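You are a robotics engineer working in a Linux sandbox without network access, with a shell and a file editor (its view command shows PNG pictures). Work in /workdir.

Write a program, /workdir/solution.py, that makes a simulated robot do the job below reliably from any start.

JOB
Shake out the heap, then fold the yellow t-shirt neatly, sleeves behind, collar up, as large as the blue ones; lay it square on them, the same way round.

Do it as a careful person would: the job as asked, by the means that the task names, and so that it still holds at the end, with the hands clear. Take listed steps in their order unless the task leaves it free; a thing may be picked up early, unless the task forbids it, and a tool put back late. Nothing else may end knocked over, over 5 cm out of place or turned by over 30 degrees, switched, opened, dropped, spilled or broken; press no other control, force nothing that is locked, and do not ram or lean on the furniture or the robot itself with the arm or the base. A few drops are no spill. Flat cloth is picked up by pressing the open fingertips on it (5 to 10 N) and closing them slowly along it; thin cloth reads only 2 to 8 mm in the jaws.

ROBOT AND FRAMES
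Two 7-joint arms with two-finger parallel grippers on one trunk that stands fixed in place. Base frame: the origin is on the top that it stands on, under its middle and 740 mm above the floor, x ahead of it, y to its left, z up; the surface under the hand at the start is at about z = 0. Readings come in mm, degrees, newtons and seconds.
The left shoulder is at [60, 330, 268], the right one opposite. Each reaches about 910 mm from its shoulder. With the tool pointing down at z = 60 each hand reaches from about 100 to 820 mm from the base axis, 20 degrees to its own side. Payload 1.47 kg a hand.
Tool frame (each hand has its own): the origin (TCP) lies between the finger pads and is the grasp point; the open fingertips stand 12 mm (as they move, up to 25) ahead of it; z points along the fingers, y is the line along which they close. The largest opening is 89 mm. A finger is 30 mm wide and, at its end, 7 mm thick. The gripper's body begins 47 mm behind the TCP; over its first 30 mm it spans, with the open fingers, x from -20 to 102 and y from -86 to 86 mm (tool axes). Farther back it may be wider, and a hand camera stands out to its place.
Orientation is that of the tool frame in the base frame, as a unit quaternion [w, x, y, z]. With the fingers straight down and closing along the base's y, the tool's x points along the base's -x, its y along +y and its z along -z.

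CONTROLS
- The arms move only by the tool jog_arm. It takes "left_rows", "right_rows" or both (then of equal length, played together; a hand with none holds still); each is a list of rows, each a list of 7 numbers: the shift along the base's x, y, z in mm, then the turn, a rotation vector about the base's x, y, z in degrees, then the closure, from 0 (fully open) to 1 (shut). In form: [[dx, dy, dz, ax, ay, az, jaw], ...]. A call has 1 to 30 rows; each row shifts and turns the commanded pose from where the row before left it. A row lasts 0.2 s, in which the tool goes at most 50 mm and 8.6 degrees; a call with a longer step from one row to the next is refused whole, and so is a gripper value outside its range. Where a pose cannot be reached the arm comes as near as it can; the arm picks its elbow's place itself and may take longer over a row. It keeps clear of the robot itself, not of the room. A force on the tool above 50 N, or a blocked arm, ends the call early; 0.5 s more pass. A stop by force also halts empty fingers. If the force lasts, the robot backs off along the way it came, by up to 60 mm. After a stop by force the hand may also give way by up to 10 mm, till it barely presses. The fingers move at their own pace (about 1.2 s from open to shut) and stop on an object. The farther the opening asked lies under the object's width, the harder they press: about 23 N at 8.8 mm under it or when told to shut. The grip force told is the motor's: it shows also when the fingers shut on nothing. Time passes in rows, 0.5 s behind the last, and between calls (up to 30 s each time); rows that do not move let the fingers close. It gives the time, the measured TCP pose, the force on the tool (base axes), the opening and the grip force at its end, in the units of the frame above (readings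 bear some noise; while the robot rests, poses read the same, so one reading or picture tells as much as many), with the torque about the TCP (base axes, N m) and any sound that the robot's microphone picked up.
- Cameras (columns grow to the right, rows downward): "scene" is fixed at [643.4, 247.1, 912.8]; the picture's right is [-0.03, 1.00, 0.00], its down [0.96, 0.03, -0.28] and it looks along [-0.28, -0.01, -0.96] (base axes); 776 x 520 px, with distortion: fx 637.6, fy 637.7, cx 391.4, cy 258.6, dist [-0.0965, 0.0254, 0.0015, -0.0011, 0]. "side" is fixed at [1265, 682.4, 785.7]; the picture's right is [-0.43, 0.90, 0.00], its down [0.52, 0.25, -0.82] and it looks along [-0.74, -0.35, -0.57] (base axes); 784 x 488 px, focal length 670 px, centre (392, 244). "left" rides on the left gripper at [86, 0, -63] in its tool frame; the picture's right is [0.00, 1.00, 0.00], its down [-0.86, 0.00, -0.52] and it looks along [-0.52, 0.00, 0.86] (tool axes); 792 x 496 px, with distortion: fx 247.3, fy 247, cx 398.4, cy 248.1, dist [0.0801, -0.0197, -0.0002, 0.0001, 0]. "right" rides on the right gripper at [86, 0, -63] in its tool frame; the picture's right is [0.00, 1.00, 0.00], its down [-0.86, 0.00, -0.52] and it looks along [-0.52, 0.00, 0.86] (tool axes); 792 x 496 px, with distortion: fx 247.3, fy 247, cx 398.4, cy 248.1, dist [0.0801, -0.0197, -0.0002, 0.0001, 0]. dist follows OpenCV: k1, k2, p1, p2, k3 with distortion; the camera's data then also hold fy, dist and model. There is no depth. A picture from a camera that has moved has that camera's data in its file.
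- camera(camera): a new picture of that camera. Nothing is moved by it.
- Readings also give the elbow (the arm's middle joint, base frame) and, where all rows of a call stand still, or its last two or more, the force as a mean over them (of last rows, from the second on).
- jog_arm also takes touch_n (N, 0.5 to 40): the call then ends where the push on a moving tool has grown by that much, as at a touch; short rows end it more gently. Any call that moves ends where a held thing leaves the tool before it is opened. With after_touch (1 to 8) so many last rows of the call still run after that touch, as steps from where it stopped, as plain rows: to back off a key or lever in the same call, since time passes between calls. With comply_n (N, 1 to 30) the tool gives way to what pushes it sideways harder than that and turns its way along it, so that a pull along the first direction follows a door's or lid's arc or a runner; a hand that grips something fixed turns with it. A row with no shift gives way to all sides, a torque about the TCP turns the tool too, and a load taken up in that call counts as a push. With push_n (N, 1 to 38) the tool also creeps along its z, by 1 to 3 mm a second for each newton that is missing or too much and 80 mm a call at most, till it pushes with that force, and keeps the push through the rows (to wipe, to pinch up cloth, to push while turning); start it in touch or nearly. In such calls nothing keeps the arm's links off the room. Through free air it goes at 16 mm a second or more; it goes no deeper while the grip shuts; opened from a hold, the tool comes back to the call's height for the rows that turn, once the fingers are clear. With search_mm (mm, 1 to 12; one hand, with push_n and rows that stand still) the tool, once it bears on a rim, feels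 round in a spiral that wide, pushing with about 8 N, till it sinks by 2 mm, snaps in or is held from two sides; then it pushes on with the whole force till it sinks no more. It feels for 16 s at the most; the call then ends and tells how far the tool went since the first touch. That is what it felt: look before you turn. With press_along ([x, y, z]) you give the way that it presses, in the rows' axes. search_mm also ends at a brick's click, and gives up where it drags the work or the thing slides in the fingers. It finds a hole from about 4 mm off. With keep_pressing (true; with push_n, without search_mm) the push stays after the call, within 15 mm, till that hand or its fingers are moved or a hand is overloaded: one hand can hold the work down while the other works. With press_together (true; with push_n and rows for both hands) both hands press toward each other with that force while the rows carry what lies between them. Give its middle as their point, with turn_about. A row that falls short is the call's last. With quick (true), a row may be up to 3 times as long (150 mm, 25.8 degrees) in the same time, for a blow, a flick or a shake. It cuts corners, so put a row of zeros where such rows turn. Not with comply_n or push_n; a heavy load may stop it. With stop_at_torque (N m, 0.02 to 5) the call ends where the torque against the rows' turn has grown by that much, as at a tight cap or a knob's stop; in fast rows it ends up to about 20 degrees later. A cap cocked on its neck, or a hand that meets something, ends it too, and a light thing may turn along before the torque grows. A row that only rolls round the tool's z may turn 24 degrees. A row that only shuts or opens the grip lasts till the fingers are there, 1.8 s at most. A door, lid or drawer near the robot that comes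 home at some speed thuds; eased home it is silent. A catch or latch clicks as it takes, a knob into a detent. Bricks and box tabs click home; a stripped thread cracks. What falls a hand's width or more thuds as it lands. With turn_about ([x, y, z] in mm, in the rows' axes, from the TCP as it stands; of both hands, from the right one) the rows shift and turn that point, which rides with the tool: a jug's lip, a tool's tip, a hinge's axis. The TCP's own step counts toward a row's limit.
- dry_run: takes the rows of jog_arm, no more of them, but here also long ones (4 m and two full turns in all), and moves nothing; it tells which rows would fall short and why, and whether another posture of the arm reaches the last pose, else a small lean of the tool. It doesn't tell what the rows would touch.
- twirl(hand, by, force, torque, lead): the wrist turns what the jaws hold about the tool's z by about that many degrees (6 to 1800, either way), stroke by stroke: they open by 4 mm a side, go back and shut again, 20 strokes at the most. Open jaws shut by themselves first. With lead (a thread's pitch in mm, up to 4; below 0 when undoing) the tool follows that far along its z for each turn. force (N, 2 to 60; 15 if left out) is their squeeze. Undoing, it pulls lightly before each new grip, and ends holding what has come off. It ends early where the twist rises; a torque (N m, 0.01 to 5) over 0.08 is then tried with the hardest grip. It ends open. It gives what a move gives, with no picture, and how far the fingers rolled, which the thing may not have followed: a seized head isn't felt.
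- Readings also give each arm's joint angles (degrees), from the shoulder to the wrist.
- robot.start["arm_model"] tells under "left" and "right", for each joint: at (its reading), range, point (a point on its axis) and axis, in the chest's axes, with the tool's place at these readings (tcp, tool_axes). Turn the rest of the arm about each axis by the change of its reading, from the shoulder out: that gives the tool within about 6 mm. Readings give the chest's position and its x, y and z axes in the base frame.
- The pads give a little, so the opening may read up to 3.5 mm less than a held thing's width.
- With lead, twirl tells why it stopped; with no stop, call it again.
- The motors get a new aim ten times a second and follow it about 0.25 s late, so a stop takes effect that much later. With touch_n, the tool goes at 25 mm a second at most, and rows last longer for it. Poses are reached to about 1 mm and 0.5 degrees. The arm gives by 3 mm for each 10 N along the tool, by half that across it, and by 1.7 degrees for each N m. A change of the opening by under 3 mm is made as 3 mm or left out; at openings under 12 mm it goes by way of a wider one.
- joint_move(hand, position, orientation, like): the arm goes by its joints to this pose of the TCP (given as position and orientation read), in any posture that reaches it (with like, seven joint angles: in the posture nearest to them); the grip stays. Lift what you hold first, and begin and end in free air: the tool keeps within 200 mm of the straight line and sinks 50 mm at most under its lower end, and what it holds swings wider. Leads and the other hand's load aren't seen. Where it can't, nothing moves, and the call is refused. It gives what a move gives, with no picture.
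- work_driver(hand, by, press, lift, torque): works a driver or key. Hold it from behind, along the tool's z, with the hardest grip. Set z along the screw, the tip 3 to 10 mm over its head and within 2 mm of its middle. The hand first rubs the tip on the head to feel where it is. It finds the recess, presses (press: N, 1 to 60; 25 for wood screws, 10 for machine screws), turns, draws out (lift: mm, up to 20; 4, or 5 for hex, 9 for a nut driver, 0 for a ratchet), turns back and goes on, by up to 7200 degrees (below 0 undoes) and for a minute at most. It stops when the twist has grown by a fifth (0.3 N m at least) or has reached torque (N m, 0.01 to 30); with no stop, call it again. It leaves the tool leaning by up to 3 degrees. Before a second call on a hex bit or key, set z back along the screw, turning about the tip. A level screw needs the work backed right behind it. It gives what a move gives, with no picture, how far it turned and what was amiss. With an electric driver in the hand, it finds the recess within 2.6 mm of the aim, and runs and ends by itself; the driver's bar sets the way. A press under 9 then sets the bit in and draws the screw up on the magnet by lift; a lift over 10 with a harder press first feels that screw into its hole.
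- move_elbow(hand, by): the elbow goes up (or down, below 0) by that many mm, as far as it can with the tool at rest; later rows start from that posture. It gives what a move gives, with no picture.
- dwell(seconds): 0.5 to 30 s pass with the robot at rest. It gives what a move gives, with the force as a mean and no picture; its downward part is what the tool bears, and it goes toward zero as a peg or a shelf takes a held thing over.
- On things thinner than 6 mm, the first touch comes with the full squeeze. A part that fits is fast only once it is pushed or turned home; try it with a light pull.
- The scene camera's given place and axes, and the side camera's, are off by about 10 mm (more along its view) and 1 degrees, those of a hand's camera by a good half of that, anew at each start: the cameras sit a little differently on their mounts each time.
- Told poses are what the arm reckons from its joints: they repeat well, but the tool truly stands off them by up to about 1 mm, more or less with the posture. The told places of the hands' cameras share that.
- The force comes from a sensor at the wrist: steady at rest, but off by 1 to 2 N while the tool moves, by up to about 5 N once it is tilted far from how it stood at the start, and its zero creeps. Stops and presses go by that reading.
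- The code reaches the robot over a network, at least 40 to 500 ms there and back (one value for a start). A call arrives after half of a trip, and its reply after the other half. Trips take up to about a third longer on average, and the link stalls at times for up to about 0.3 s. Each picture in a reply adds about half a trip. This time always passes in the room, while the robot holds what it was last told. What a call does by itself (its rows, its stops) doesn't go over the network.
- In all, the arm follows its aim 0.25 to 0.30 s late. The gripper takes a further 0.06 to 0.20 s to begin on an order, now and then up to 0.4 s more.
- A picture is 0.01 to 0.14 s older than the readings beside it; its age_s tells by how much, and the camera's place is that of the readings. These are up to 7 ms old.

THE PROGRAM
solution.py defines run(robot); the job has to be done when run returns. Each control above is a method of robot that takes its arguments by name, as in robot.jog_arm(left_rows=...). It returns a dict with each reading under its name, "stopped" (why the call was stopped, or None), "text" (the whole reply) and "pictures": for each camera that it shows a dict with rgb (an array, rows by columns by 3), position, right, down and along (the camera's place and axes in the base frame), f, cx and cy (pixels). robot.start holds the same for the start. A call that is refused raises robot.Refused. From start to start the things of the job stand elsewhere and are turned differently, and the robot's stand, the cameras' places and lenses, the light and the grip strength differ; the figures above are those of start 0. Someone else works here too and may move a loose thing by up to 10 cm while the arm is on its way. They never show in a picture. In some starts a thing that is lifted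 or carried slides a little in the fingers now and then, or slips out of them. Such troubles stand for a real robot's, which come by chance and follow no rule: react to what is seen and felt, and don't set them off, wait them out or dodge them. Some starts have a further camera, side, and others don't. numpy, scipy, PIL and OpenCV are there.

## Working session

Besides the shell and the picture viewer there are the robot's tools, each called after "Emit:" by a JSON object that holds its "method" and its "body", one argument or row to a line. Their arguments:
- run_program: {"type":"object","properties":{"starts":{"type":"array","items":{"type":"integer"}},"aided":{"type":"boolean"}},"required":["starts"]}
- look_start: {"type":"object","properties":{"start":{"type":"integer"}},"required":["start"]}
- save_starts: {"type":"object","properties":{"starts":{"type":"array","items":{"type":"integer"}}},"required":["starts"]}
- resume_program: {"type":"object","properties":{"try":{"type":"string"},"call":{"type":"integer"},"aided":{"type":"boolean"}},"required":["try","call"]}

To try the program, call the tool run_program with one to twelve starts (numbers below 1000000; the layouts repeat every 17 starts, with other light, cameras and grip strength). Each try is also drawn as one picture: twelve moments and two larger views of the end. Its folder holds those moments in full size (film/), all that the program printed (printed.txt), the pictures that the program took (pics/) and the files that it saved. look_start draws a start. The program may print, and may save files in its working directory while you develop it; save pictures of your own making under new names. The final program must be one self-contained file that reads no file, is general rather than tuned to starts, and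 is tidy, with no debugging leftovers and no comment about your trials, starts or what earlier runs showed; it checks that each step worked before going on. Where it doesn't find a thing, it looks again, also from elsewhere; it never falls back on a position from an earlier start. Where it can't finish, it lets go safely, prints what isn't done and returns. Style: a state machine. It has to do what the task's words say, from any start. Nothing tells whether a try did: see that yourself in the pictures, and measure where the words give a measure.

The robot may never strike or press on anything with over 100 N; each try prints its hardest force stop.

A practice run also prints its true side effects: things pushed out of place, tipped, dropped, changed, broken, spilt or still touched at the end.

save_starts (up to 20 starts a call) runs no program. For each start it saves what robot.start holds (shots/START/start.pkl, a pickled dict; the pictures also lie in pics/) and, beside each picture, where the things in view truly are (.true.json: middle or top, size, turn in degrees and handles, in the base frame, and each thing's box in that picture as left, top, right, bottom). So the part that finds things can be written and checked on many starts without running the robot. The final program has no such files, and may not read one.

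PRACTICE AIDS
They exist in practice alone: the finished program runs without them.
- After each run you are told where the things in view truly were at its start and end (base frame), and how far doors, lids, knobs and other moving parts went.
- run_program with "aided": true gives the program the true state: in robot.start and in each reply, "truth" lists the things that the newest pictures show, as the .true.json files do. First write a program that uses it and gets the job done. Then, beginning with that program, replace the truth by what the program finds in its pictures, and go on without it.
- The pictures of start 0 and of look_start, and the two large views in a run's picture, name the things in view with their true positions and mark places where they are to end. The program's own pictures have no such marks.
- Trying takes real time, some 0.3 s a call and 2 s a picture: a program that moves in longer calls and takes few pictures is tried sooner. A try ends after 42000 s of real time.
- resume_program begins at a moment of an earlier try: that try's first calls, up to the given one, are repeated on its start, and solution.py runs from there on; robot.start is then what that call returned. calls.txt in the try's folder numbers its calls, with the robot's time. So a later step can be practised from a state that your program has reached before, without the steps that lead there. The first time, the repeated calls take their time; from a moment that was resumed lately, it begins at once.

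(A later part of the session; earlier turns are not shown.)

```bash
cd /workdir; cat src/c_body.py; cat src/e_moves.py
```

```text
# ---------------------------------------------------------------- the controls

WIDEST = 89.0
CAMERA_PLACE = np.array([86.0, 0.0, -63.0 - TIP])
CAMERA_AXES = np.array([[0, 1, 0], [-0.857, 0, -0.515], [-0.515, 0, 0.857]])
# The outline of an open finger as its hand's camera sees it, from the middle of its pad.
FINGER_OUTLINE = np.array([(-14.8, 0.4, -18), (-14.8, 0.4, 12), (14.8, 0.4, 12), (14.8, 8.3, 12), (14.8, 8.5, -4)])


def camera_shift(view, opening):
    """How far a hand's camera sits off its told place, in its own axes, by where the dark fingers show."""
    corners = FINGER_OUTLINE + [0, opening / 2, -TIP]
    points = np.concatenate([np.linspace(a, b, 8)[1:-1] for a, b in zip(corners, corners[1:])])
    along = np.repeat(np.diff(corners, axis=0), 6, 0)
    local = (np.r_[points, points * [1, -1, 1]] - CAMERA_PLACE) @ CAMERA_AXES.T
    outward = unit(np.cross(np.r_[along, -along * [1, -1, 1]] @ CAMERA_AXES.T, local))
    shade, shift = np.log(view.rgb.mean(2, dtype=np.float32) + 10), np.zeros(3)
    for step, reach in ((2.5, 2.5), (0.8, 1.0), (0.25, 0.6)):
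        shifts = shift + step * np.array(list(itertools.product(range(-7, 8), repeat=3)))
        smooth = cv2.GaussianBlur(shade, (0, 0), reach)
        beside, on = (cv2.remap(smooth, view.pixels(local - shifts[:, None] + d * outward), None, cv2.INTER_LINEAR)
                      for d in (reach, -reach))
        contrast = np.tanh(beside - on).mean(1)
        shift = shifts[contrast.argmax()]
    return shift * (contrast.max() > 0.3)


def each(value, hand):
    return value[hand] if isinstance(value, dict) else value


def poses(courses, index):
    return {hand: course.pose(index) for hand, course in courses.items()}


class Body:
    """The robot's controls with its newest readings."""

    def __init__(self, robot):
        self.robot, self.now = robot, robot.start
        chest = np.array(robot.start["chest position"], float)
        self.arms = {hand: Arm(robot.start["arm_model"][hand], chest, hand == "left") for hand in HANDS}
        self.opening = {hand: WIDEST for hand in HANDS}
        self.camera_shifts = {hand: camera_shift(View(robot.start["pictures"][hand]), robot.start[hand + "_width"])
                              for hand in HANDS}

    def call(self, control, **arguments):
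        self.now = getattr(self.robot, control)(**arguments)
        return self.now

    def look(self, camera):
        view = View(self.robot.camera(camera=camera)["pictures"][camera])
        view.position += self.camera_shifts.get(camera, np.zeros(3)) @ view.axes
        return view

    def pose(self, hand):
        w, x, y, z = self.now[hand + "_orientation"]
        frame = Rotation.from_quat([x, y, z, w]).as_matrix()
        return self.now[hand + "_position"] + TIP * frame[:, 2], frame

    def posture(self, hand):
        return np.radians(self.now[hand + "_joint angles"])

    def spheres(self, hand):
        return self.arms[hand].spheres(self.posture(hand)[None])[0]

    def width(self, hand):
        return self.now[hand + "_width"]

    def swing(self, hand, goal, splits=3):
        """Go straight by the joints to a posture, in pieces that keep the tool near a straight line."""
        start = self.posture(hand)
        if np.abs(goal - start).max() < 0.02:
            return
        steps = np.linspace(0, 1, 13)[:, None]
        path, frames = self.arms[hand].pose(start + steps * (goal - start))
        direct = (segment_distance(path, path[0], path[-1]).max() < 150
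                  and path[:, 2].min() > min(path[0, 2], path[-1, 2]) - 35)
        if (direct or not splits) and self.arms[hand].plain(goal[None])[0]:
            x, y, z, w = Rotation.from_matrix(frames[-1]).as_quat()
            with contextlib.suppress(self.robot.Refused):
                reply = self.call("joint_move", hand=hand, position=(path[-1] - TIP * frames[-1, :, 2]).tolist(),
                                  orientation=[float(w), float(x), float(y), float(z)],
                                  like=np.degrees(goal).tolist())
                if reply["stopped"]:
                    raise Trouble(f"the {hand} arm was stopped: {reply['stopped']}")
                return
        if not splits:
            Rows(self, [hand]).to({hand: (path[-1], frames[-1])}).play()
            return
        self.swing(hand, (start + goal) / 2, splits - 1)
        if np.abs(self.posture(hand) - (start + goal) / 2).max() < 0.2:
            self.swing(hand, goal, splits - 1)


class Rows:
    """Rows for one hand or both, built from poses and then played."""

    def __init__(self, body, hands):
        self.body = body
        self.poses = {hand: body.pose(hand) for hand in hands}
        self.opening = {hand: body.opening[hand] for hand in hands}
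        self.rows = {hand: [] for hand in hands}

    def to(self, poses, speed=240.0, opening=None, least=1):
        """Go to the poses at a speed in mm/s, the jaws going evenly to an opening, or each to its own."""
        shifts = {hand: place - self.poses[hand][0] - TIP * (frame - self.poses[hand][1])[:, 2]
                  for hand, (place, frame) in poses.items()}
        turns = {hand: np.degrees(turn_between(self.poses[hand][1], poses[hand][1])) for hand in poses}
        count = max(least, *(int(np.ceil(max(norm(shifts[hand]) * 5 / speed, norm(turns[hand]) / max(8.2, speed / 30))))
                             for hand in poses))
        for hand in poses:
            goal = self.opening[hand] if opening is None else each(opening, hand)
            for gap in np.linspace(self.opening[hand], goal, count + 1)[1:]:
                self.rows[hand].append(np.r_[shifts[hand] / count, turns[hand] / count, 1 - gap / WIDEST])
            self.poses[hand], self.opening[hand] = poses[hand], goal
        return self

    def by(self, shift, speed=240.0, opening=None, least=1):
        """Shift all hands alike, or each by its own shift."""
        return self.to({hand: (place + each(shift, hand), frame) for hand, (place, frame) in self.poses.items()},
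                       speed, opening, least)

    def along(self, courses, keys, speed):
        for key in keys:
            self.to(poses(courses, key), speed)
        return self

    def rest(self, count):
        return self.by(np.zeros(3), least=count)

    def play(self, **options):
        rows = {hand: np.array(rows) for hand, rows in self.rows.items()}
        for first in range(0, len(next(iter(rows.values()))), 30):
            part = {hand: rows[hand][first:first + 30] for hand in rows}
            if any(norm(r[:, :3]).max() > 49.9 or norm(r[:, 3:6]).max() > 8.5 for r in part.values()):
                options["quick"] = True
            reply = self.body.call("jog_arm", **{hand + "_rows": part[hand].tolist() for hand in part}, **options)
            for hand in part:
                reached = part[hand][-1, 6] == part[hand][0, 6] or not reply["stopped"]
                self.body.opening[hand] = (1 - part[hand][-1, 6]) * WIDEST if reached else self.body.width(hand)
            if reply["stopped"] and "touch_n" not in options:
                raise Trouble(f"the move was stopped: {reply['stopped']}")
            if reply["stopped"]:
                return
        for hand, (place, _) in self.poses.items():
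            if "push_n" not in options and norm(self.body.pose(hand)[0] - place) > 45:
                raise Trouble(f"the {hand} hand did not get where it was sent")


# ---------------------------------------------------------------- moving the hands

PINCH_FORCE, TAUT = 5.0, 3.5
DEPTH = 11.0                # how far inside an edge the middle of the jaws is set
HOVER = 105.0
STEEPEST = 54.0             # the most that the tool may lean in a pinch


class Reach:
    """A coarse table of how hard it is for a hand to be at a place, with its best lean."""
    LEVELS = np.array([5, 140, 280, 420, 560, 700])
    LINE = np.arange(-960, 961, 40.0)

    def __init__(self, planner, hand):
        arm = planner.arms[hand]
        self.base = arm.base
        cells = np.stack(np.meshgrid(self.LINE, self.LINE, self.LEVELS, indexing="ij"), -1)
        near = (norm(cells[..., :2]) < 960) & (planner.room.on_table(cells + arm.base) > -330)
        away = cells[near]
        costs = np.full(len(away), 40.0)
        for extra, swivel in ((0, 0), (25, 0), (-25, 0), (0, 0.6), (0, -0.6), (0, 1.1), (0, -1.1)):
            hard = (costs > 2) & (norm(away) < (850 if swivel else 1200))
            low, around = away[hard, 2] < 100, bearing(away[hard])
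            lean = np.minimum(easy_lean(away[hard]) + extra, np.where(low, STEEPEST, 90))
            q, miss = arm.postures(away[hard] + arm.base, tool_down(around, lean, around), swivel)
            strain = planner.strain(hand, q, miss, planner.columns[other(hand)])
            costs[hard] = np.minimum(costs[hard], strain + (lean / np.where(low, 25, 70)) ** 2 + 2 * swivel ** 2)
        self.costs = np.full(near.shape, 40.0)
        self.costs[near] = np.minimum(costs + (np.maximum(240 - norm(away[:, :2]), 0) / 55) ** 2, 40)

    def cost(self, points):
        x, y, z = np.moveaxis(points - self.base, -1, 0)
        index = [(x - self.LINE[0]) / 40, (y - self.LINE[0]) / 40, np.interp(z, self.LEVELS, range(len(self.LEVELS)))]
        return ndi.map_coordinates(self.costs, np.reshape(index, (3, -1)), order=1, mode="nearest").reshape(x.shape)

    def path_cost(self, paths):
        """The worst cost along paths (..., stages, 3); the arm cannot sweep through the pole."""
        away = paths - self.base
        beside, beyond = away @ np.cross(UP, -self.base) > 0, away @ unit(-self.base) > norm(self.base) - 40
        swept = (beside[..., 1:] != beside[..., :-1]) & (beyond[..., 1:] | beyond[..., :-1])
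        return self.cost(paths).max(-1) + 40 * swept.any(-1)

    def bones(self, points):
        """Roughly where the arm is, from the upper arm to the gripper, with its hand at these points."""
        away, shoulder = points - self.base, self.base + 268 * UP
        lean = np.radians(easy_lean(away))[..., None]
        back = np.cos(lean) * UP - np.sin(lean) * unit(away * [1, 1, 0])
        wrist = points + 272 * back
        span = wrist - shoulder
        rise = np.sqrt(np.maximum(345 ** 2 - norm(span) ** 2 / 4, 0))[..., None]
        elbow = shoulder + 0.46 * span + rise * unit(UP - unit(span) * unit(span)[..., 2:])
        return np.stack([(shoulder + elbow) / 2, elbow, (2 * elbow + wrist) / 3, (elbow + 2 * wrist) / 3, wrist,
                         points + 170 * back, points + 70 * back], -2)


class Grip:
    """A grasp of an edge with all its layers: one finger stands on the cloth and stays there,
    the other is set down beside the cloth and sweeps the edge against the first."""

    def __init__(self, edge, outward, depth=DEPTH, play=15.0):
        self.outward, self.opening, self.play = unit(at_height(outward, 0)), 2 * depth + 12, play
        self.middle = edge - depth * self.outward
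        self.held = self.middle - 0.4 * self.opening * self.outward

    def yaws(self, base):
        """The tool's yaws that close the jaws across the edge, the easier first. A tool that has to lean
        far must close across its lean instead, so that both fingers touch."""
        radial = bearing(self.held - base)
        turn = wrap(2 * (bearing(self.outward) + 90 - radial)) / 2
        allowed = np.interp(easy_lean(self.middle - base), [3, 15, 35], [90, 45, 12])
        if allowed < 90:
            return [radial + np.clip(turn, -allowed, allowed)]
        return [radial + turn, radial + turn - np.copysign(180, turn)]

    def keys(self, yaw, base):
        pitch = min(22 + easy_lean(self.middle - base), STEEPEST)
        lean = -6 * (self.outward @ heading(yaw + 90)) * heading(yaw + 90)
        return [Key(self.middle + UP * HOVER, yaw, 12, pitch + 10, self.play + 10, lean),
                Key(self.middle, yaw, 0, pitch, self.play, lean)]


def lean_apart(keys):
    """Where two hands come close, point their fingers toward each other so that the wrists have room."""
    for pair in zip(*keys.values()) if len(keys) == 2 else ():
        for key, partner in (pair, pair[::-1]):
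            toward = (partner.position - key.position) * [1, 1, 0]
            lean = np.clip((230 - norm(toward)) / 5, 0, 18) * unit(toward)
            key.lean = key.lean + (lean if key.roll else (lean @ heading(key.yaw)) * heading(key.yaw))


class Handler:
    """Moves the hands about, looks with them, pinches cloth and lets it go."""

    def __init__(self, body, room):
        self.body, self.room = body, room
        self.planner = Planner(body.arms, room)
        self.rng = self.planner.rng
        self.reach = {hand: Reach(self.planner, hand) for hand in HANDS}
        self.bases = {hand: arm.base for hand, arm in body.arms.items()}
        self.posts = [(np.zeros(3), 46.0)] + [(base, 52.0) for base in self.bases.values()]
        self.stance = None      # the postures of the last look

    def free(self, points, overlap=0.0):
        """How far the points lie from the walls and the robot's feet, and from the table's edges and the pile,
        which they may overlap by so much."""
        gaps = [norm((points - post)[..., :2]) - radius - 12 for post, radius in self.posts]
        return np.minimum.reduce(gaps + [self.room.from_walls(points), self.room.on_table(points) + 0.7 * overlap,
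                                         self.room.pile.outside(points) + overlap])

    def pair_cost(self, left, right):
        """How hard it is for the two hands to go along these paths (..., stages, 3) without the arms meeting."""
        cost = np.array(self.reach["left"].path_cost(left) + self.reach["right"].path_cost(right))
        near = cost < 40
        left, right = self.reach["left"].bones(left[near]), self.reach["right"].bones(right[near])
        cost[near] += (np.maximum(175 - sphere_gaps(left, 0, right, 0).min((1, 2)), 0) / 20) ** 2
        return cost

    # ---- going about with empty hands

    def steps(self, goals):
        """Joint moves that bring the hands to these postures in turn; where they block each other, one steps aside."""
        body, planner = self.body, self.planner

        def orders():
            yield list(goals.items())
            yield list(goals.items())[::-1]
            for hand in HANDS * 3:
                busy = np.linspace(body.posture(other(hand)), goals[other(hand)], 5)
                refuge = self.aside(hand, busy, False)
                if refuge is not None:
                    yield [(hand, refuge), (other(hand), goals[other(hand)]), (hand, goals[hand])]
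            for hand, last in zip(HANDS * 4, np.repeat(HANDS * 2, 2)):
                yield [*((arm, planner.tucked(arm)) for arm in (hand, other(hand))),
                       *((arm, goals[arm]) for arm in (other(last), last))]

        for order in orders():
            stands = {hand: body.posture(hand) for hand in HANDS}
            steps = []
            for hand, goal in order:
                if np.abs(goal - stands[hand]).max() < 0.02:
                    continue
                others = body.arms[other(hand)].spheres(stands[other(hand)][None])[0]
                clear = planner.clearance(hand, goal[None], others)[0] > 4
                route = planner.route(hand, stands[hand], goal, others, HOVER) if clear else None
                if route is None:
                    break
                steps += [(hand, posture) for posture in route]
                stands[hand] = goal
            else:
                return steps
        raise Trouble("there is no free way for the arms")

    def travel(self, goals):
        """Bring empty hands to these postures, planning anew where an arm comes out otherwise than asked."""
        goals = {**{hand: self.body.posture(hand) for hand in HANDS}, **goals}
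        for _ in range(4):
            for hand, posture in self.steps(goals):
                self.body.swing(hand, posture)
                arrived = posture is goals[hand] or np.array_equal(posture, goals[hand])
                if arrived:
                    goals[hand] = self.body.posture(hand)
                if np.abs(self.body.posture(hand) - posture).max() > 0.2:
                    break
            else:
                return
        raise Trouble("the arms do not take the postures asked")

    def resting(self, hand, count):
        """Postures in which an empty hand may wait, its present one first, and their misses."""
        arm, rng = self.body.arms[hand], self.rng
        around = rng.uniform(-150, 150, count)
        places = arm.base + heading(around) * rng.uniform(220, 500, (count, 1)) + UP * rng.uniform(180, 310, (count, 1))
        q, miss = arm.postures(places, tool_down(around + rng.uniform(-60, 60, count)), rng.normal(0, 0.3, count))
        miss += 99 * ~arm.plain(q)
        q[0], miss[0] = self.body.posture(hand), 0
        return q, miss

    def aside(self, hand, postures, carrying=True):
        """A posture for an idle hand, clear of the other arm in these postures and of what hangs from it; or None."""
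        arm, now = self.body.arms[hand], self.body.posture(hand)
        q, miss = self.resting(hand, 250)
        busy = self.body.arms[other(hand)].spheres(np.r_[postures, (postures[1:] + postures[:-1]) / 2])[:, 4:]
        cloth = np.array([at_height(p, z) for p in busy[:, -1] for z in np.arange(0, p[2], 130)])
        centres = arm.spheres(q)[:, 4:]
        gap = sphere_gaps(centres, RADII[4:], busy.reshape(-1, 3), np.tile(RADII[4:], len(busy))).min(1)
        brush = sphere_gaps(centres, RADII[4:], cloth, 0).min(1) if carrying else np.inf
        strain = self.planner.strain(hand, q, miss)
        cost = strain + (np.maximum(70 - gap, 0) / 20) ** 2 + (np.maximum(150 - brush, 0) / 50) ** 2 + self.effort(now, q)
        cost[0] -= 1
        best = cost.argmin()
        return q[best] if gap[best] > 20 and strain[best] < 10 else None

    @staticmethod
    def effort(start, goals):
        """How far the postures are from the start; swinging the whole arm round counts most, above all past the pole."""
        past_pole = (goals[..., 0] + 0.7 * goals[..., 2] > 1.85) != (start[0] + 0.7 * start[2] > 1.85)
        return 0.5 * np.abs(goals - start).max(-1) + 0.8 * (goals[..., 0] - start[0]) ** 2 + 4 * past_pole

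    def lookout(self, hand, points, weights, others, watcher=None):
        """A posture in which the hand's camera sees the most of the points, from as steeply above as can be."""
        arm, count = self.body.arms[hand], 260
        middle = np.average(points, 0, weights + 1e-6)
        size = np.clip(norm(points - middle).max(), 170, 330)
        eyes = middle + self.rng.normal(size=(count, 3)) * [130, 130, 0]
        eyes += (arm.base - middle) * self.rng.uniform(0, 0.7, (count, 1)) ** 2
        eyes[:, 2] = size * self.rng.uniform(1.15, 1.9, count).clip(260 / size, 600 / size)
        level = tool_down(bearing(eyes - arm.base) + self.rng.uniform(-130, 130, count))
        aim = unit(middle + self.rng.normal(size=(count, 3)) * [40, 40, 0] - eyes)
        pivot = np.cross(level @ unit([-0.33, 0, 0.94]), aim)
        frames = spin(unit(pivot) * np.arcsin(norm(pivot))[:, None]) @ level
        places = eyes - frames @ CAMERA_PLACE
        q, miss = arm.postures(places, frames, self.rng.normal(0, 0.3, count))
        miss += 99 * ~arm.plain(q)
        if watcher is not None:
            # The second arm may as well stay where it is, or step aside, if it cannot see more.
            q[:40], miss[:40] = self.resting(hand, 40)
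            places[:40], frames[:40] = arm.pose(q[:40])
            eyes = places + frames @ CAMERA_PLACE
        centres = arm.spheres(q)
        local = (points - eyes[:, None]) @ frames @ CAMERA_AXES.T
        seen = (np.abs(local[..., 0]) < 1.35 * local[..., 2]) & (np.abs(local[..., 1]) < 0.9 * local[..., 2])
        seen &= unhidden(eyes, points, own_blinds(centres, places, frames))
        seen &= unhidden(eyes, points, np.r_[POLE_SPHERES, with_radii(others, RADII + 12)])
        steep = np.abs(unit(eyes[:, None] - points)[..., 2])
        strain = self.planner.strain(hand, q, miss, others)
        cost = (strain + 100 * (strain > 5) + 0.5 * self.effort(self.body.posture(hand), q)
                + 12 * np.average(1 - seen * steep ** 1.5, 1, weights + 1e-6) + 30 * (places[:, 2] < 175))
        if watcher is not None:
            eye, watched = watcher
            cost += 25 * (~unhidden(np.tile(eye, (count, 1)), watched, with_radii(centres, RADII + 20))).mean(1)
        best = cost.argmin()
        return cost[best], q[best], eyes[best], seen[best]

    def view(self, camera):
        """A new picture, with the spheres that may hide things in it."""
        view = self.body.look(camera)
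        view.blinds = np.concatenate([POLE_SPHERES] + [
            own_blinds(self.body.spheres(hand), *self.body.pose(hand)) if hand == camera
            else with_radii(self.body.spheres(hand), RADII + 14) for hand in HANDS])
        return view

    def survey(self, points):
        """Views of the points from both hands and from the scene camera, the best first."""
        points = points[self.rng.permutation(len(points))[:90]]
        ones = np.ones(len(points))
        for _ in range(5):
            found = {hand: self.lookout(hand, points, ones, self.planner.columns[other(hand)]) for hand in HANDS}
            first = min(HANDS, key=lambda hand: found[hand][0])
            _, posture, eye, seen = found[first]
            others = self.body.arms[first].spheres(posture[None])[0]
            cost, second = self.lookout(other(first), points, ones + 5 * ~seen, others, (eye, points))[:2]
            if cost < 100:
                return self.views_from({other(first): second, first: posture})
        raise Trouble("the hands find no place to look from")

    def views_from(self, stance):
        """The views with the arms in these postures; that of the arm named last comes first."""
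        self.travel(stance)
        self.stance = stance
        return [self.view(camera) for camera in (*reversed(stance), "scene")]

    # ---- pinching and carrying

    def plan(self, keys):
        """Courses along the keys of one hand or both, or None."""
        lean_apart(keys)
        for order in [list(keys), list(keys)[::-1]][:len(keys)]:
            courses, others = {}, self.planner.columns[other(order[0])]
            if len(keys) == 2:
                others = np.array([np.r_[others[:GRIPPER], key.position + TOOL_SPHERES[:, 2:3] * key.frame()[:, 2]]
                                   for key in keys[order[1]]])
            for hand in order:
                course = courses[hand] = self.planner.shape(hand, keys[hand], others)
                if hand != order[-1] and course.strain < 30:
                    # The other hand's path is only a guess so far; it will give way.
                    course.strain = self.planner.roll(hand, course.postures[:1], course.positions[None], course.frames[None])[0][0]
                if course.strain > 10:
                    break
                others = self.body.arms[hand].spheres(courses[hand].postures)
            else:
                return courses
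            if len(courses) == 1:
                return None
        return None

    def plan_any(self, options, keys_for):
        """The best grips and courses among options, which hold a grip and its aim for each hand; or None."""
        found = []
        for option in options:
            grips = {hand: grip for hand, (grip, _) in option.items()}
            for yaws in itertools.product(*(grip.yaws(self.bases[hand]) for hand, grip in grips.items())):
                courses = self.plan({hand: keys_for(*option[hand], yaw, self.bases[hand]) for hand, yaw in zip(option, yaws)})
                if courses:
                    found.append((sum(course.cost for course in courses.values()), grips, courses))
            if found:
                return min(found, key=lambda plan: plan[0])[1:]
        return None

    def hands_for(self, jobs):
        """Ways to give one or two jobs, each a grip and its aim, to the hands: the easier first, with its cost."""
        places = np.array([[grip.middle] for grip, _ in jobs])
        if len(jobs) == 1:
            ways = [(self.reach[hand].path_cost(places[0]), {hand: jobs[0]}) for hand in HANDS]
        else:
            ways = zip(self.pair_cost(places, places[::-1]), (dict(zip(HANDS, jobs)), dict(zip(HANDS, jobs[::-1]))))
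        return sorted((way for way in ways if way[0] < 38), key=lambda way: way[0])

    def approach(self, courses):
        """Bring the hands to the courses' first key, and an idle one out of the way."""
        goals = {hand: course.postures[0] for hand, course in courses.items()}
        if len(courses) == 1:
            (hand, course), = courses.items()
            goals = {other(hand): self.aside(other(hand), course.postures), **goals}
            if goals[other(hand)] is None:
                raise Trouble("there is no place for the idle arm")
        self.travel(goals)
        if not self.can_follow(courses, 0):
            raise Trouble("the arms cannot do the move from the postures they took")

    def can_follow(self, courses, first):
        """Whether the arms can go on from where they are through the courses' keys from this one on."""
        others = None
        for hand, course in courses.items():
            positions, frames = (np.r_[[now], keys[first:]] for now, keys in zip(self.body.pose(hand), (course.positions, course.frames)))
            strain, postures = self.planner.roll(hand, self.body.posture(hand)[None], positions[None], frames[None], others)
            if strain[0] > 14:
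                return False
            others = self.body.arms[hand].spheres(postures[0])
        return True

    def pinch(self, grips, courses):
        """Come down to the courses' second key, press lightly and shut the jaws."""
        down, openings = poses(courses, 1), {hand: grip.opening for hand, grip in grips.items()}
        near = {hand: (place + (sag(frame, openings[hand]) - sag(frame, 8.0)) * UP, frame)
                for hand, (place, frame) in down.items()}
        above = {hand: (place + 25 * UP, frame) for hand, (place, frame) in near.items()}
        Rows(self.body, courses).to(above, 150, openings, 3).to(near, 125).play()
        inward = {hand: frame[:, 1] * (frame[:, 1] @ (grips[hand].held - grips[hand].middle)) * [1, 1, 0]
                  for hand, (_, frame) in down.items()}
        Rows(self.body, courses).rest(3).by(inward, opening=0.0).play(push_n=PINCH_FORCE, press_along=[0, 0, -1])
        self.check_hold(courses)

    def stretch(self, courses, key):
        """Move the hands apart toward a key till the cloth is taut, and narrow the courses to that span.
        If the arms cannot go on so close together, one of them lets go."""
        rows = Rows(self.body, courses)
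        rows.by({hand: course.positions[key] - course.positions[key - 1] for hand, course in courses.items()}, 50)
        rows.play(touch_n=TAUT)
        span = norm(self.body.pose("left")[0] - self.body.pose("right")[0]) - 8 * bool(self.body.now["stopped"])
        planned = {hand: course.positions for hand, course in courses.items()}
        middle = sum(planned.values()) / 2
        for hand, course in courses.items():
            course.positions = middle + unit(planned[hand] - middle) * span / 2
        if not self.can_follow(courses, key):
            Rows(self.body, [min(HANDS, key=self.body.width)]).by(0 * UP, opening=40.0).play()
            for hand, course in courses.items():
                course.positions = planned[hand]

    def check_hold(self, hands):
        for hand in hands:
            if self.body.width(hand) < 1.0:
                raise Trouble(f"the {hand} hand holds no cloth")

    def let_go(self, courses):
        """Open a little, stroke the pinched cloth flat on the way to the last key but one, and leave by the last."""
        gap = max(self.body.width(hand) for hand in courses) + 24
        (Rows(self.body, courses).by(0.6 * UP, opening=gap, least=2).by(0.4 * UP)
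         .to(poses(courses, -2), 120).to(poses(courses, -1), 250).by(10 * UP, opening=WIDEST).play())

    def let_go_anywhere(self):
        """After a trouble: lower what hangs from the hands, open them and rise clear of the table."""
        body = self.body
        busy = [hand for hand in HANDS if body.opening[hand] < WIDEST - 5 or body.pose(hand)[0][2] < HOVER - 15]
        if not busy:
            return
        for lowering in (True, False):
            places = {hand: body.pose(hand)[0] for hand in busy}
            shifts = {hand: self.vertical(hand, HOVER + 25 - z if (z > HOVER + 25) == lowering else 0.0)
                      for hand, (_, _, z) in places.items()}
            if lowering:
                Rows(body, busy).by(shifts).by(3 * UP, opening=60.0, least=4).play()
            else:
                Rows(body, busy).by(shifts, 150).by(3 * UP, opening=WIDEST, least=2).play()

    def vertical(self, hand, wanted):
        """As much of a shift straight up or down as the arm has room for."""
        place, frame = self.body.pose(hand)
        posture, others = self.body.posture(hand)[None], self.body.spheres(other(hand))
        allowed = max(self.planner.strain(hand, posture, 0, others)[0] + 2, 12)
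        shares = np.linspace(0, 1, 6)
        positions = place + shares[:, None, None] * np.array([0 * UP, wanted * UP])
        worst = self.planner.roll(hand, np.repeat(posture, 6, 0), positions, np.tile(frame, (6, 2, 1, 1)), others)[0]
        return np.max(shares[worst < allowed], initial=0) * wanted * UP
```

```bash
cd /workdir; cat src/f_plans.py; sed -n 205,222p src/b_arm.py
```

```text
# ---------------------------------------------------------------- planning the folds

FOLD_OPENING, FOLD_MARGIN = 32.0, 6.0   # the jaws' opening at an edge, and how far inside it the outer finger is set
INSET = FOLD_OPENING + FOLD_MARGIN
FLAP_ROLL = 4.0       # a fold comes out this much short of the line that the cloth is mirrored about
STROKE = 24.0         # how far the fingers stroke on after letting go
HEM_GRIP, SLEEVE_GRIP = 32.0, 333.0     # how far up from the hem a side is taken
SHOULDER_GRIP = 76.0  # how far from the middle the shoulders are taken for the last fold
FOLD_LEANS = (0, 0, 6, 14, 22, 26, 26, 10)


def fold_keys(grip, target, yaw, base):
    """Pinch, carry over to the target with the fingers leaning back toward the fold, stroke on and leave.
    The arc is as low as lets the cloth peel off the table without dragging."""
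    way = target - grip.held
    ahead, radius = unit(way * [1, 1, 0]), max(norm(way[:2]) / 2, 28)
    arc = [grip.held + share * way + height * radius * UP
           for share, height in ((0.12, 0.35), (0.3, 0.68), (0.5, 0.8), (0.7, 0.68), (0.88, 0.35), (1, 0))]
    beyond = target + STROKE * ahead
    keys = grip.keys(yaw, base)
    for place, lean in zip(arc + [beyond + 3 * UP, beyond + HOVER * UP], FOLD_LEANS):
        forced = easy_lean(place - base)
        keys.append(Key(place, yaw, 6 + lean + forced + 0.15 * place[2], 28 + forced, 15, -lean * max(1 - forced / 25, 0) * ahead))
    return keys


def side_fold(frame, side, line, edges=((HEM[0], HEM_GRIP), (SLEEVE_TIP[0] - 14, SLEEVE_GRIP))):
    """Held points and targets for folding a side in along a line, taking it at these points of its edge."""
    held = np.array(edges, float)
    held[:, 0] -= np.clip(held[:, 0] - line - 2, 24, INSET)
    targets = np.c_[np.minimum(2 * (line + FLAP_ROLL) - held[:, 0], line - 22), held[:, 1]]
    return frame.at(held * [side, 1]) + 7 * UP, frame.at(targets * [side, 1]) + 17 * UP


def half_fold(frame, length, shoulders=(462, 462)):
    """Held points and targets for bringing the shoulders over onto the hem, or beyond it to get this length."""
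    held = np.c_[[SHOULDER_GRIP, -SHOULDER_GRIP], np.subtract(shoulders, INSET)]
    top = np.mean(shoulders) + 11
    targets = np.c_[held[:, 0], top - held[:, 1] - max(2 * length - top, 0)]
    return frame.at(held) + 11 * UP, frame.at(targets) + 27 * UP


def fold_cost(handler, held, targets):
    """How hard a two-handed move is: with the left hand at the first point, and with it at the second."""
    a, b = (np.stack([held[..., k, :], (held + targets)[..., k, :] / 2, targets[..., k, :]], -2) for k in (0, 1))
    return np.array([handler.pair_cost(a, b), handler.pair_cost(b, a)])


# ---------------------------------------------------------------- planning the way of the folded shirt to the pile

DRAW_OPENING = 42.0
DRAW_INSET, CORNER_INSET = DRAW_OPENING + 7, DRAW_OPENING + 25
PACKET_HEIGHT = 16.0
TRAIL = 185.0         # a folded shirt drawn by a corner follows like a trailer of this length
STAGE_COST = 8.0


def draw_keys(room, grip, track, yaw, base):
    """Pinch, draw the cloth along a track of places and headings, low but clear of the pile, and set it down."""
    places, angles = track
    turned = yaw + angles - angles[0]
    ahead = np.minimum(room.pile.outside(places), room.pile.outside(places + 50 * heading(angles)))
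    heights = np.interp(ahead, [25, 110], [room.pile.height, 0]) + PACKET_HEIGHT + 14
    end = at_height(places[-1], room.ground(places[-1]) + PACKET_HEIGHT + 5)
    beyond = end + 0.6 * STROKE * heading(angles[-1])
    path = [*np.c_[places[:, :2], heights], end, beyond + 12 * UP, beyond + HOVER * UP]
    return grip.keys(yaw, base) + [Key(place, turn, 18 + easy_lean(place - base), 30 + easy_lean(place - base), 18)
                                   for place, turn in zip(path, np.r_[turned, [turned[-1]] * 3])]


class Carrier:
    """Two hands on one edge drag the folded shirt exactly. Where they cannot, one hand tows it by a corner first."""

    def __init__(self, handler, size):
        self.handler, self.room, self.size = handler, handler.room, size
        pile = self.room.pile
        line = np.arange(-260, 261, 20.0)
        side, up, turn = (part.ravel() for part in np.meshgrid(line, line, np.arange(-56, 57, 8.0)))
        near = Box(pile.at(np.c_[side, up]), pile.angle + turn, size)
        costs = np.minimum(self.drag_costs(near, pile, 30).min(0) + self.hardship(near), 18 + (self.misfit(near) / 4) ** 2)
        self.tows = [Tow(self, hand, corner, near[costs < 25], costs[costs < 25]) for hand in HANDS for corner in CORNERS]

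    def hardship(self, shirts):
        """Corners may brush the robot's feet, but the shirt must stay on the table."""
        brush = sum((np.maximum(radius + 10 - shirts.outside(post), 0) / 48) ** 4 for post, radius in self.handler.posts)
        return brush + (np.maximum(-self.room.on_table(shirts.corners()), 0).max(-1) / 30) ** 2

    @staticmethod
    def edge_grips(size, edge):
        """The two held points on an edge, which lies so many degrees round from the collar."""
        out, along = heading(edge + 90)[:2], heading(edge)[:2]
        return out * (np.abs(out) @ size / 2 - DRAW_INSET) + np.outer([1, -1], along) * (np.abs(along) @ size / 2 - 28)

    def drag_costs(self, shirts, goals, doubt=0.0):
        """How hard it is to drag shirts to goals by each edge. Cloth can only be pulled: both hands must go ahead,
        even if the shirt lies off by the doubt."""
        turn, chord = wrap(goals.angle - shirts.angle), goals.origin - shirts.origin
        stages = [shirts.toward(goals, share) for share in (0, 0.33, 0.67, 1)]
        costs = np.full((4, len(turn)), 60.0)
        for cost, edge in zip(costs, (0, 90, 180, 270)):
            held = self.edge_grips(shirts.size, edge)
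            aside, ahead = Frame(0 * UP, shirts.angle + turn / 2 + edge).local(chord).T
            pushed = (np.maximum(np.abs(aside) + 0.6 * doubt - 0.75 * ahead, 0)
                      + np.maximum(np.radians(np.abs(turn)) * norm(held[0] - held[1]) / 2 + doubt - ahead, 0))
            rough = (pushed / 6) ** 2 + 4 * (aside / np.maximum(ahead, 30)) ** 2 + (turn / 45) ** 2 + norm(chord) / 200
            near = rough < 40
            places = np.stack([stage[near].at(held) for stage in stages], 1)
            step = self.room.pile.outside(places[:, 0] + DRAW_OPENING / 2 * heading(stages[0].angle[near] + edge)[:, None])
            uneven = (np.maximum(np.minimum(step + 24 + doubt / 3, 48 + doubt / 3 - step), 0) / 9) ** 2
            a, b = np.moveaxis(places + (self.room.ground(places)[..., None] + PACKET_HEIGHT) * UP, 2, 0)
            reach = np.minimum(self.handler.pair_cost(a, b), self.handler.pair_cost(b, a))
            cost[near] = (rough[near] + np.minimum(uneven, 14).max(1) + reach + 1.5 * (edge != 180)
                          + sum(self.hardship(stage[near]) for stage in stages[1:]))
        return costs

    def cost(self, shirts):
        """How hard it is to bring shirts that lie about so onto the pile."""
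        tows = np.min([tow.cost(shirts) for tow in self.tows], 0)
        return np.minimum(self.drag_costs(shirts, self.room.pile, 20).min(0), tows + STAGE_COST)

    def misfit(self, shirts):
        """How far the worst edge of each shirt lies from the pile's."""
        corners = self.room.pile.local(shirts.corners())
        return np.maximum(np.abs(corners.max(-2) - self.size / 2), np.abs(corners.min(-2) + self.size / 2)).max(-1)

    def moves(self, shirt):
        """Moves toward the pile, the best first: the cost of all that remains, where the shirt ends, the hands' jobs."""
        rng, pile, count = self.handler.rng, self.room.pile, 3000
        spread = rng.uniform(0, 1, (count, 1)) ** 2 * rng.normal(size=(count, 3))
        goals = Box(np.r_[pile.origin + 16 * spread, shirt.origin + rng.normal(size=(count, 3)) * 130],
                    np.r_[pile.angle + 4 * spread[:, 2], shirt.angle + rng.normal(size=count) * 35], shirt.size)
        later = np.minimum((self.misfit(goals) / 4) ** 2, STAGE_COST + self.cost(goals) + self.hardship(goals))
        moves = []
        for edge, costs in zip((0, 90, 180, 270), self.drag_costs(shirt, goals) + later):
            for index in np.argsort(costs)[[0, 6]]:
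                stages = shirt.toward(goals[index], np.linspace(0, 1, 3 + int(norm(goals.origin[index] - shirt.origin) / 90)))
                tracks = np.moveaxis(stages.at(self.edge_grips(shirt.size, edge)), 1, 0)
                jobs = [self.job(places, stages.angle + edge) for places in tracks]
                moves.append((costs[index], goals[index], [option for _, option in self.handler.hands_for(jobs)]))
        for tow in self.tows:
            cost, goal, places, angles = tow.way(shirt)
            if len(places) > 1:
                moves.append((cost + STAGE_COST, goal, [{tow.hand: self.job(places, angles)}]))
        return sorted(moves, key=lambda move: move[0])

    def job(self, places, angles):
        held = at_height(places[0], self.room.ground(places[0]) + PACKET_HEIGHT)
        return Grip(held, heading(angles[0]), DRAW_OPENING), (places, angles)


class Tow:
    """The ways in which one hand can draw the folded shirt by one corner, grown backward from where it may end."""
    STEP, CELL, SECTOR = 35.0, 28.0, 8.0
    BENDS = np.array([0, 1 / 600, -1 / 600, 1 / 300, -1 / 300, 1 / 190, -1 / 190])

    def __init__(self, carrier, hand, corner, ends, end_costs):
        self.hand, self.corner, self.size = hand, corner, carrier.size
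        self.behind = TRAIL + CORNER_INSET - norm(self.size / 2)   # from the shirt's middle back to the trailer's tail
        self.skew = bearing(corner * self.size) - 90
        self.costs = np.full((80, 80, int(360 / self.SECTOR)), 50.0)
        reach = carrier.handler.reach[hand]
        (tail, angle), cost, parent = self.tail(ends), end_costs + 3.0 * (corner[1] > 0), np.full(len(end_costs), -1)
        layers, first = [], 0
        while True:
            cost = cost + (reach.cost(tail + TRAIL * heading(angle) + 50 * UP) / 9) ** 2
            cells = np.ravel_multi_index(self.cells(tail, angle), self.costs.shape)
            order = np.argsort(cost)
            keep = order[np.unique(cells[order], return_index=True)[1]]
            keep = keep[cost[keep] < self.costs.flat[cells[keep]] - 0.3]
            self.costs.flat[cells[keep]] = cost[keep]
            layers.append((tail[keep], angle[keep], cost[keep], parent[keep]))
            if not len(keep):
                break
            bend, grown = np.tile(self.BENDS, len(keep)), np.repeat(keep, len(self.BENDS))
            turn = np.degrees(bend * self.STEP)
            tail, angle = tail[grown] - self.STEP * heading(angle[grown] - turn / 2), angle[grown] - turn
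            cost = cost[grown] + 0.08 + 0.6 * (200 * bend) ** 2 + carrier.hardship(self.shirt(tail, angle))
            parent, first = first + np.repeat(np.arange(len(keep)), len(self.BENDS)), first + len(keep)
        self.tails, self.angles, self.totals, self.parents = (np.concatenate(part) for part in zip(*layers))
        self.costs = ndi.minimum_filter(self.costs, 2, mode="wrap")

    def cells(self, tails, angles):
        x, y = np.clip(tails[:, :2] / self.CELL + 40, 0, 79).astype(int).T
        return x, y, (angles // self.SECTOR).astype(int) % self.costs.shape[2]

    def tail(self, shirts):
        angle = shirts.angle + self.skew
        return shirts.origin - self.behind * heading(angle), angle

    def shirt(self, tails, angles):
        return Box(tails + self.behind * heading(angles), angles - self.skew, self.size)

    def cost(self, shirts):
        return self.costs[self.cells(*self.tail(shirts))]

    def way(self, shirt):
        """The best way from where the shirt lies: its cost, where the shirt ends, the hand's places and headings."""
        if not len(self.totals):
            return np.inf, shirt, [], []
        tail, angle = self.tail(shirt)
        misses = norm(self.tails - tail) ** 2 + norm(self.tails - tail + TRAIL * (heading(self.angles) - heading(angle))) ** 2
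        totals = self.totals + misses / 400
        chain = [totals.argmin()]
        while self.parents[chain[-1]] >= 0:
            chain.append(self.parents[chain[-1]])
        angles = np.degrees(np.unwrap(np.radians(np.r_[angle, self.angles[chain[1:]]])))
        places = self.tails[chain] + TRAIL * heading(angles)
        places[0] = shirt.at(self.corner * shirt.size / 2) - CORNER_INSET * heading(angle)
        for _ in range(2):
            places[1:-1] = (places[:-2] + 2 * places[1:-1] + places[2:]) / 4
        chosen = np.unique(np.r_[0, np.arange(len(chain) - 1, 0, -2)])
        return totals.min(), self.shirt(self.tails[chain[-1]], angles[-1]), places[chosen], angles[chosen]


# ---------------------------------------------------------------- planning where and how the shirt is laid out

class Hold:
    """A way to hold the shirt up: how near it brings it to lying flat, how far apart the hands get at most,
    how far and how wide the cloth hangs, and where on the laid cloth it is likely to be taken next."""

    def __init__(self, worth, span, hang, width, next_grips):
        self.worth, self.span, self.hang, self.width, self.next_grips = worth, span, hang, width, next_grips


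# By the parts in the hands: hem corners (H), sleeve tips (S), shoulders (A).
HOLDS = {"HH": Hold(1.0, 322, 450, 340, [(150, 40), (-150, 40)]),
         "AA": Hold(0.62, 320, 410, 400, [(150, 400), (-150, 400)]),
         "SS": Hold(0.55, 480, 380, 400, [(120, 370), (-120, 370)]),
         "AS": Hold(0.55, 400, 400, 400, [(140, 390), (-140, 390)]),
         "HS": Hold(0.5, 480, 380, 440, [(170, 60), (100, 340)]),
         "AH": Hold(0.42, 470, 380, 440, [(170, 60), (100, 340)])}
ONE_HAND = Hold(0.25, 0, 530, 220, [(0, 40), (0, 480)])


class Spots:
    """Places all over the table for laying the shirt out. The grips end near a spot's origin, the cloth trails up."""

    def __init__(self, handler, carrier):
        self.handler, room, size = handler, handler.room, carrier.size
        u, v, angle = np.meshgrid(np.arange(room.end - TABLE_LENGTH, room.end, 30.0),
                                  np.arange(room.wall - TABLE_DEPTH, room.wall, 30.0), np.arange(0, 360, 12.0))
        frames = Frame(u.reshape(-1, 1) * room.axes[0] + v.reshape(-1, 1) * room.axes[1], angle.ravel())
        usable = handler.free(frames.at([(0, 20), (0, 150), (0, 300)])).min(1) > 30
        self.frames = frames = frames[usable]
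        outline = pattern()[::3]
        gaps = handler.free(frames.at(outline), np.maximum(np.abs(outline[:, 0]) - 135, 0))
        cramped = (np.maximum(25 - gaps, 0) / 14) ** 2 + (np.maximum(25 - handler.free(frames.at(outline)), 0) / 50) ** 2
        roomy = cramped.max(1) < 40
        frames = frames[roomy]
        folds = [side_fold(frames, side, size[0] / 2) for side in (1, -1)] + [half_fold(frames, size[1])]
        folded = Box(frames.at([0, size[1] / 2]), frames.angle + 180, size)
        costs = np.full(u.size, 80.0)
        costs[np.flatnonzero(usable)[roomy]] = np.minimum(
            cramped.max(1)[roomy] + sum(fold_cost(handler, *fold).min(0) for fold in folds) + 0.5 * carrier.cost(folded), 80)
        nearby = ndi.uniform_filter(costs.reshape(u.shape), 3, mode=["nearest", "nearest", "wrap"])
        self.folding = (0.6 * costs + 0.4 * nearby.ravel())[usable]   # how hard the rest of the job is from each spot
        self.folding -= self.folding.min()
        self.astray = norm(self.frames.at([0, 240]) - self.frames[self.folding.argmin()].at([0, 240]))
        self.last_lay = {end: self.layings(dict.fromkeys(HANDS), HOLDS["HH"], lambda side: self.folding + 100 * (side != end))[0][0]
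                         for end in (1, -1)}

    def shun(self, frame, cost):
        """Count the spots round this one as harder from now on."""
        apart = norm(self.frames.origin - frame.origin) ** 2 + (4 * wrap(self.frames.angle - frame.angle)) ** 2
        self.folding = self.folding + cost * np.exp(-apart / 60 ** 2)

    def holding(self, points):
        """How hard it is to take two points of the laid cloth: with the left hand at the first, and at the second."""
        places = self.frames.at(points) + 8 * UP
        return np.array([self.handler.pair_cost(places[:, [k]], places[:, [1 - k]]) for k in (0, 1)])

    def layings(self, grips, hold, liking):
        """Ways to lay out the hanging cloth by drawing it along, the best first: cost, spot and the hands' paths.
        Liking gives more cost for each spot, by the side (1, -1) of it at which the left hand ends."""
        handler, frames, hands = self.handler, self.frames, list(grips)
        length = hold.hang + 55
        footprint = np.stack(np.meshgrid(np.linspace(-0.5, 0.5, 4) * hold.width, np.linspace(0, length - 35, 5)), -1)
        cramped = (np.maximum(30 - handler.free(frames.at(footprint.reshape(-1, 2)), 25), 0) ** 2).mean(1) / 60
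        starts = frames.at([(-hold.span / 2, length), (hold.span / 2, length)])
        cramped += (np.maximum(60 - handler.room.from_walls(starts), 0) ** 2).sum(1) / 300
        shares, options = np.array([1, 0.7, 0.35, 0]), []
        for side in (1, -1)[:len(hands)]:
            base = cramped + liking(side)
            near = np.argsort(base)[:2500]
            spots = frames[near]
            for lift, low in ((0.92, 0), (0.8, 3.5), (0.68, 14)):
                paths, whole = {}, {}
                for hand in hands:
                    offset = side * hold.span / 2 * (1 if hand == "left" else -1)
                    places = spots.at(np.c_[offset + 0 * shares, 25 + shares * length])
                    paths[hand] = places + np.maximum(shares * lift * length, handler.room.ground(places))[..., None] * UP + 10 * UP
                    start = grips[hand].held if grips[hand] else paths[hand][:, -1:]
                    rise = start + np.array([[0.1, 0.1, 0.3], [0.55, 0.55, 0.8]]) * (paths[hand][:, :1] - start)
                    whole[hand] = np.concatenate([rise, paths[hand]], 1)
                if len(hands) == 2:
                    cost = handler.pair_cost(whole["left"], whole["right"])
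                else:
                    cost = handler.reach[hands[0]].path_cost(whole[hands[0]])
                cost = cost + base[near] + low
                options += [(cost[i], spots[i], {hand: path[i] for hand, path in paths.items()}) for i in np.argsort(cost)[:80]]
        chosen, tried = [], []
        for option in sorted(options, key=lambda option: option[0]):
            path = np.concatenate(list(option[2].values()))
            if len(chosen) < 5 and all(norm(path - earlier).max() > 70 for earlier in tried):
                tried.append(path)
                chosen.append(option)
        return chosen

    def lay_keys(self, grips, spot, paths):
        """Pinch, rise in three keys, move apart to the top of the path, come down it, stroke on and leave."""
        middle = np.mean([grip.held for grip in grips.values()], 0)
        top = np.mean([path[0] for path in paths.values()], 0)
        pair, ahead = len(grips) == 2, -spot.up
        turn = 0.0
        if pair:
            turn = (wrap(bearing(paths["left"][0] - paths["right"][0]) - 90)
                    - wrap(bearing(grips["left"].held - grips["right"].held) - 90))
        keys = {}
        for hand, grip in grips.items():
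            base, path = self.handler.bases[hand], paths[hand]
            radial = bearing(grip.held - base)
            last_radial = radial + wrap(bearing(path[-1] - base) - radial)
            yaw = grip.yaws(base)[0]
            if pair:
                # The pinched edge, which lies across the jaws, is to end pointing ahead.
                last_yaw = yaw + turn + wrap(bearing(ahead) - bearing(grip.outward) - turn).clip(-70, 70)
            else:
                last_yaw = last_radial + wrap(2 * (bearing(ahead) + 90 - last_radial)) / 2
            twist = (yaw - radial + last_yaw - last_radial) / 2
            if abs(twist) > 95:
                yaw, last_yaw = yaw - np.copysign(180, twist), last_yaw - np.copysign(180, twist)
            swing = 35 if pair else 70
            rise = []
            for share, height in ((0.1, 0.3), (0.55, 0.8), (1, 1)):
                out = spin(np.radians(share * turn) * UP) @ (grip.held - middle)
                out = unit(out) * max(min(0.94 * norm(out), norm(path[0] - top) - 8), 0)
                rise.append(Key(at_height(middle + share * (top - middle) + out, height * top[2]),
                                yaw + share * (last_yaw - yaw), 85 * height, 40 * height + 35, swing + 15 * (share < 1)))
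            forced = easy_lean(path[-1] - base)
            down = [Key(place, last_yaw, roll, pitch, swing)
                    for place, roll, pitch in zip(path, (85, 75, 55, 28), (65, 60, 55, 30 + forced))]
            beyond = path[-1] + STROKE * ahead
            keys[hand] = grip.keys(yaw, base) + rise + down + [Key(beyond + 3 * UP, last_yaw, 28, 30 + forced, swing),
                                                               Key(beyond + HOVER * UP, last_yaw, 40, 40 + forced, swing)]
        return keys
        """Postures that lead from start to goal by straight joint moves, the hand staying above floor.
        Among the postures tried on the way are some with the arm tucked in, to turn past the pole."""
        arm = self.arms[hand]
        ends = np.array([start, goal])
        at_ends = self.clearance(hand, ends, others)
        floor = min(floor, arm.pose(ends)[0][:, 2].min() - 15)

        def roomy(q):
            """Only near a tight start or goal may the arm be as tight as there."""
            least = (at_ends - 3 + 25 * np.abs(q[:, None] - ends).max(2)).min(1)
            return self.clearance(hand, q, others) > np.minimum(least, 22)

        def free(a, b):
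            q = (a[:, None] + np.linspace(0, 1, 22)[:, None] * (b - a)[:, None]).reshape(-1, 7)
            ok = roomy(q) & (arm.pose(q)[0][:, 2] > floor)
            return ok.reshape(len(a), -1).all(1)

        if free(ends[:1], ends[1:])[0]:
```

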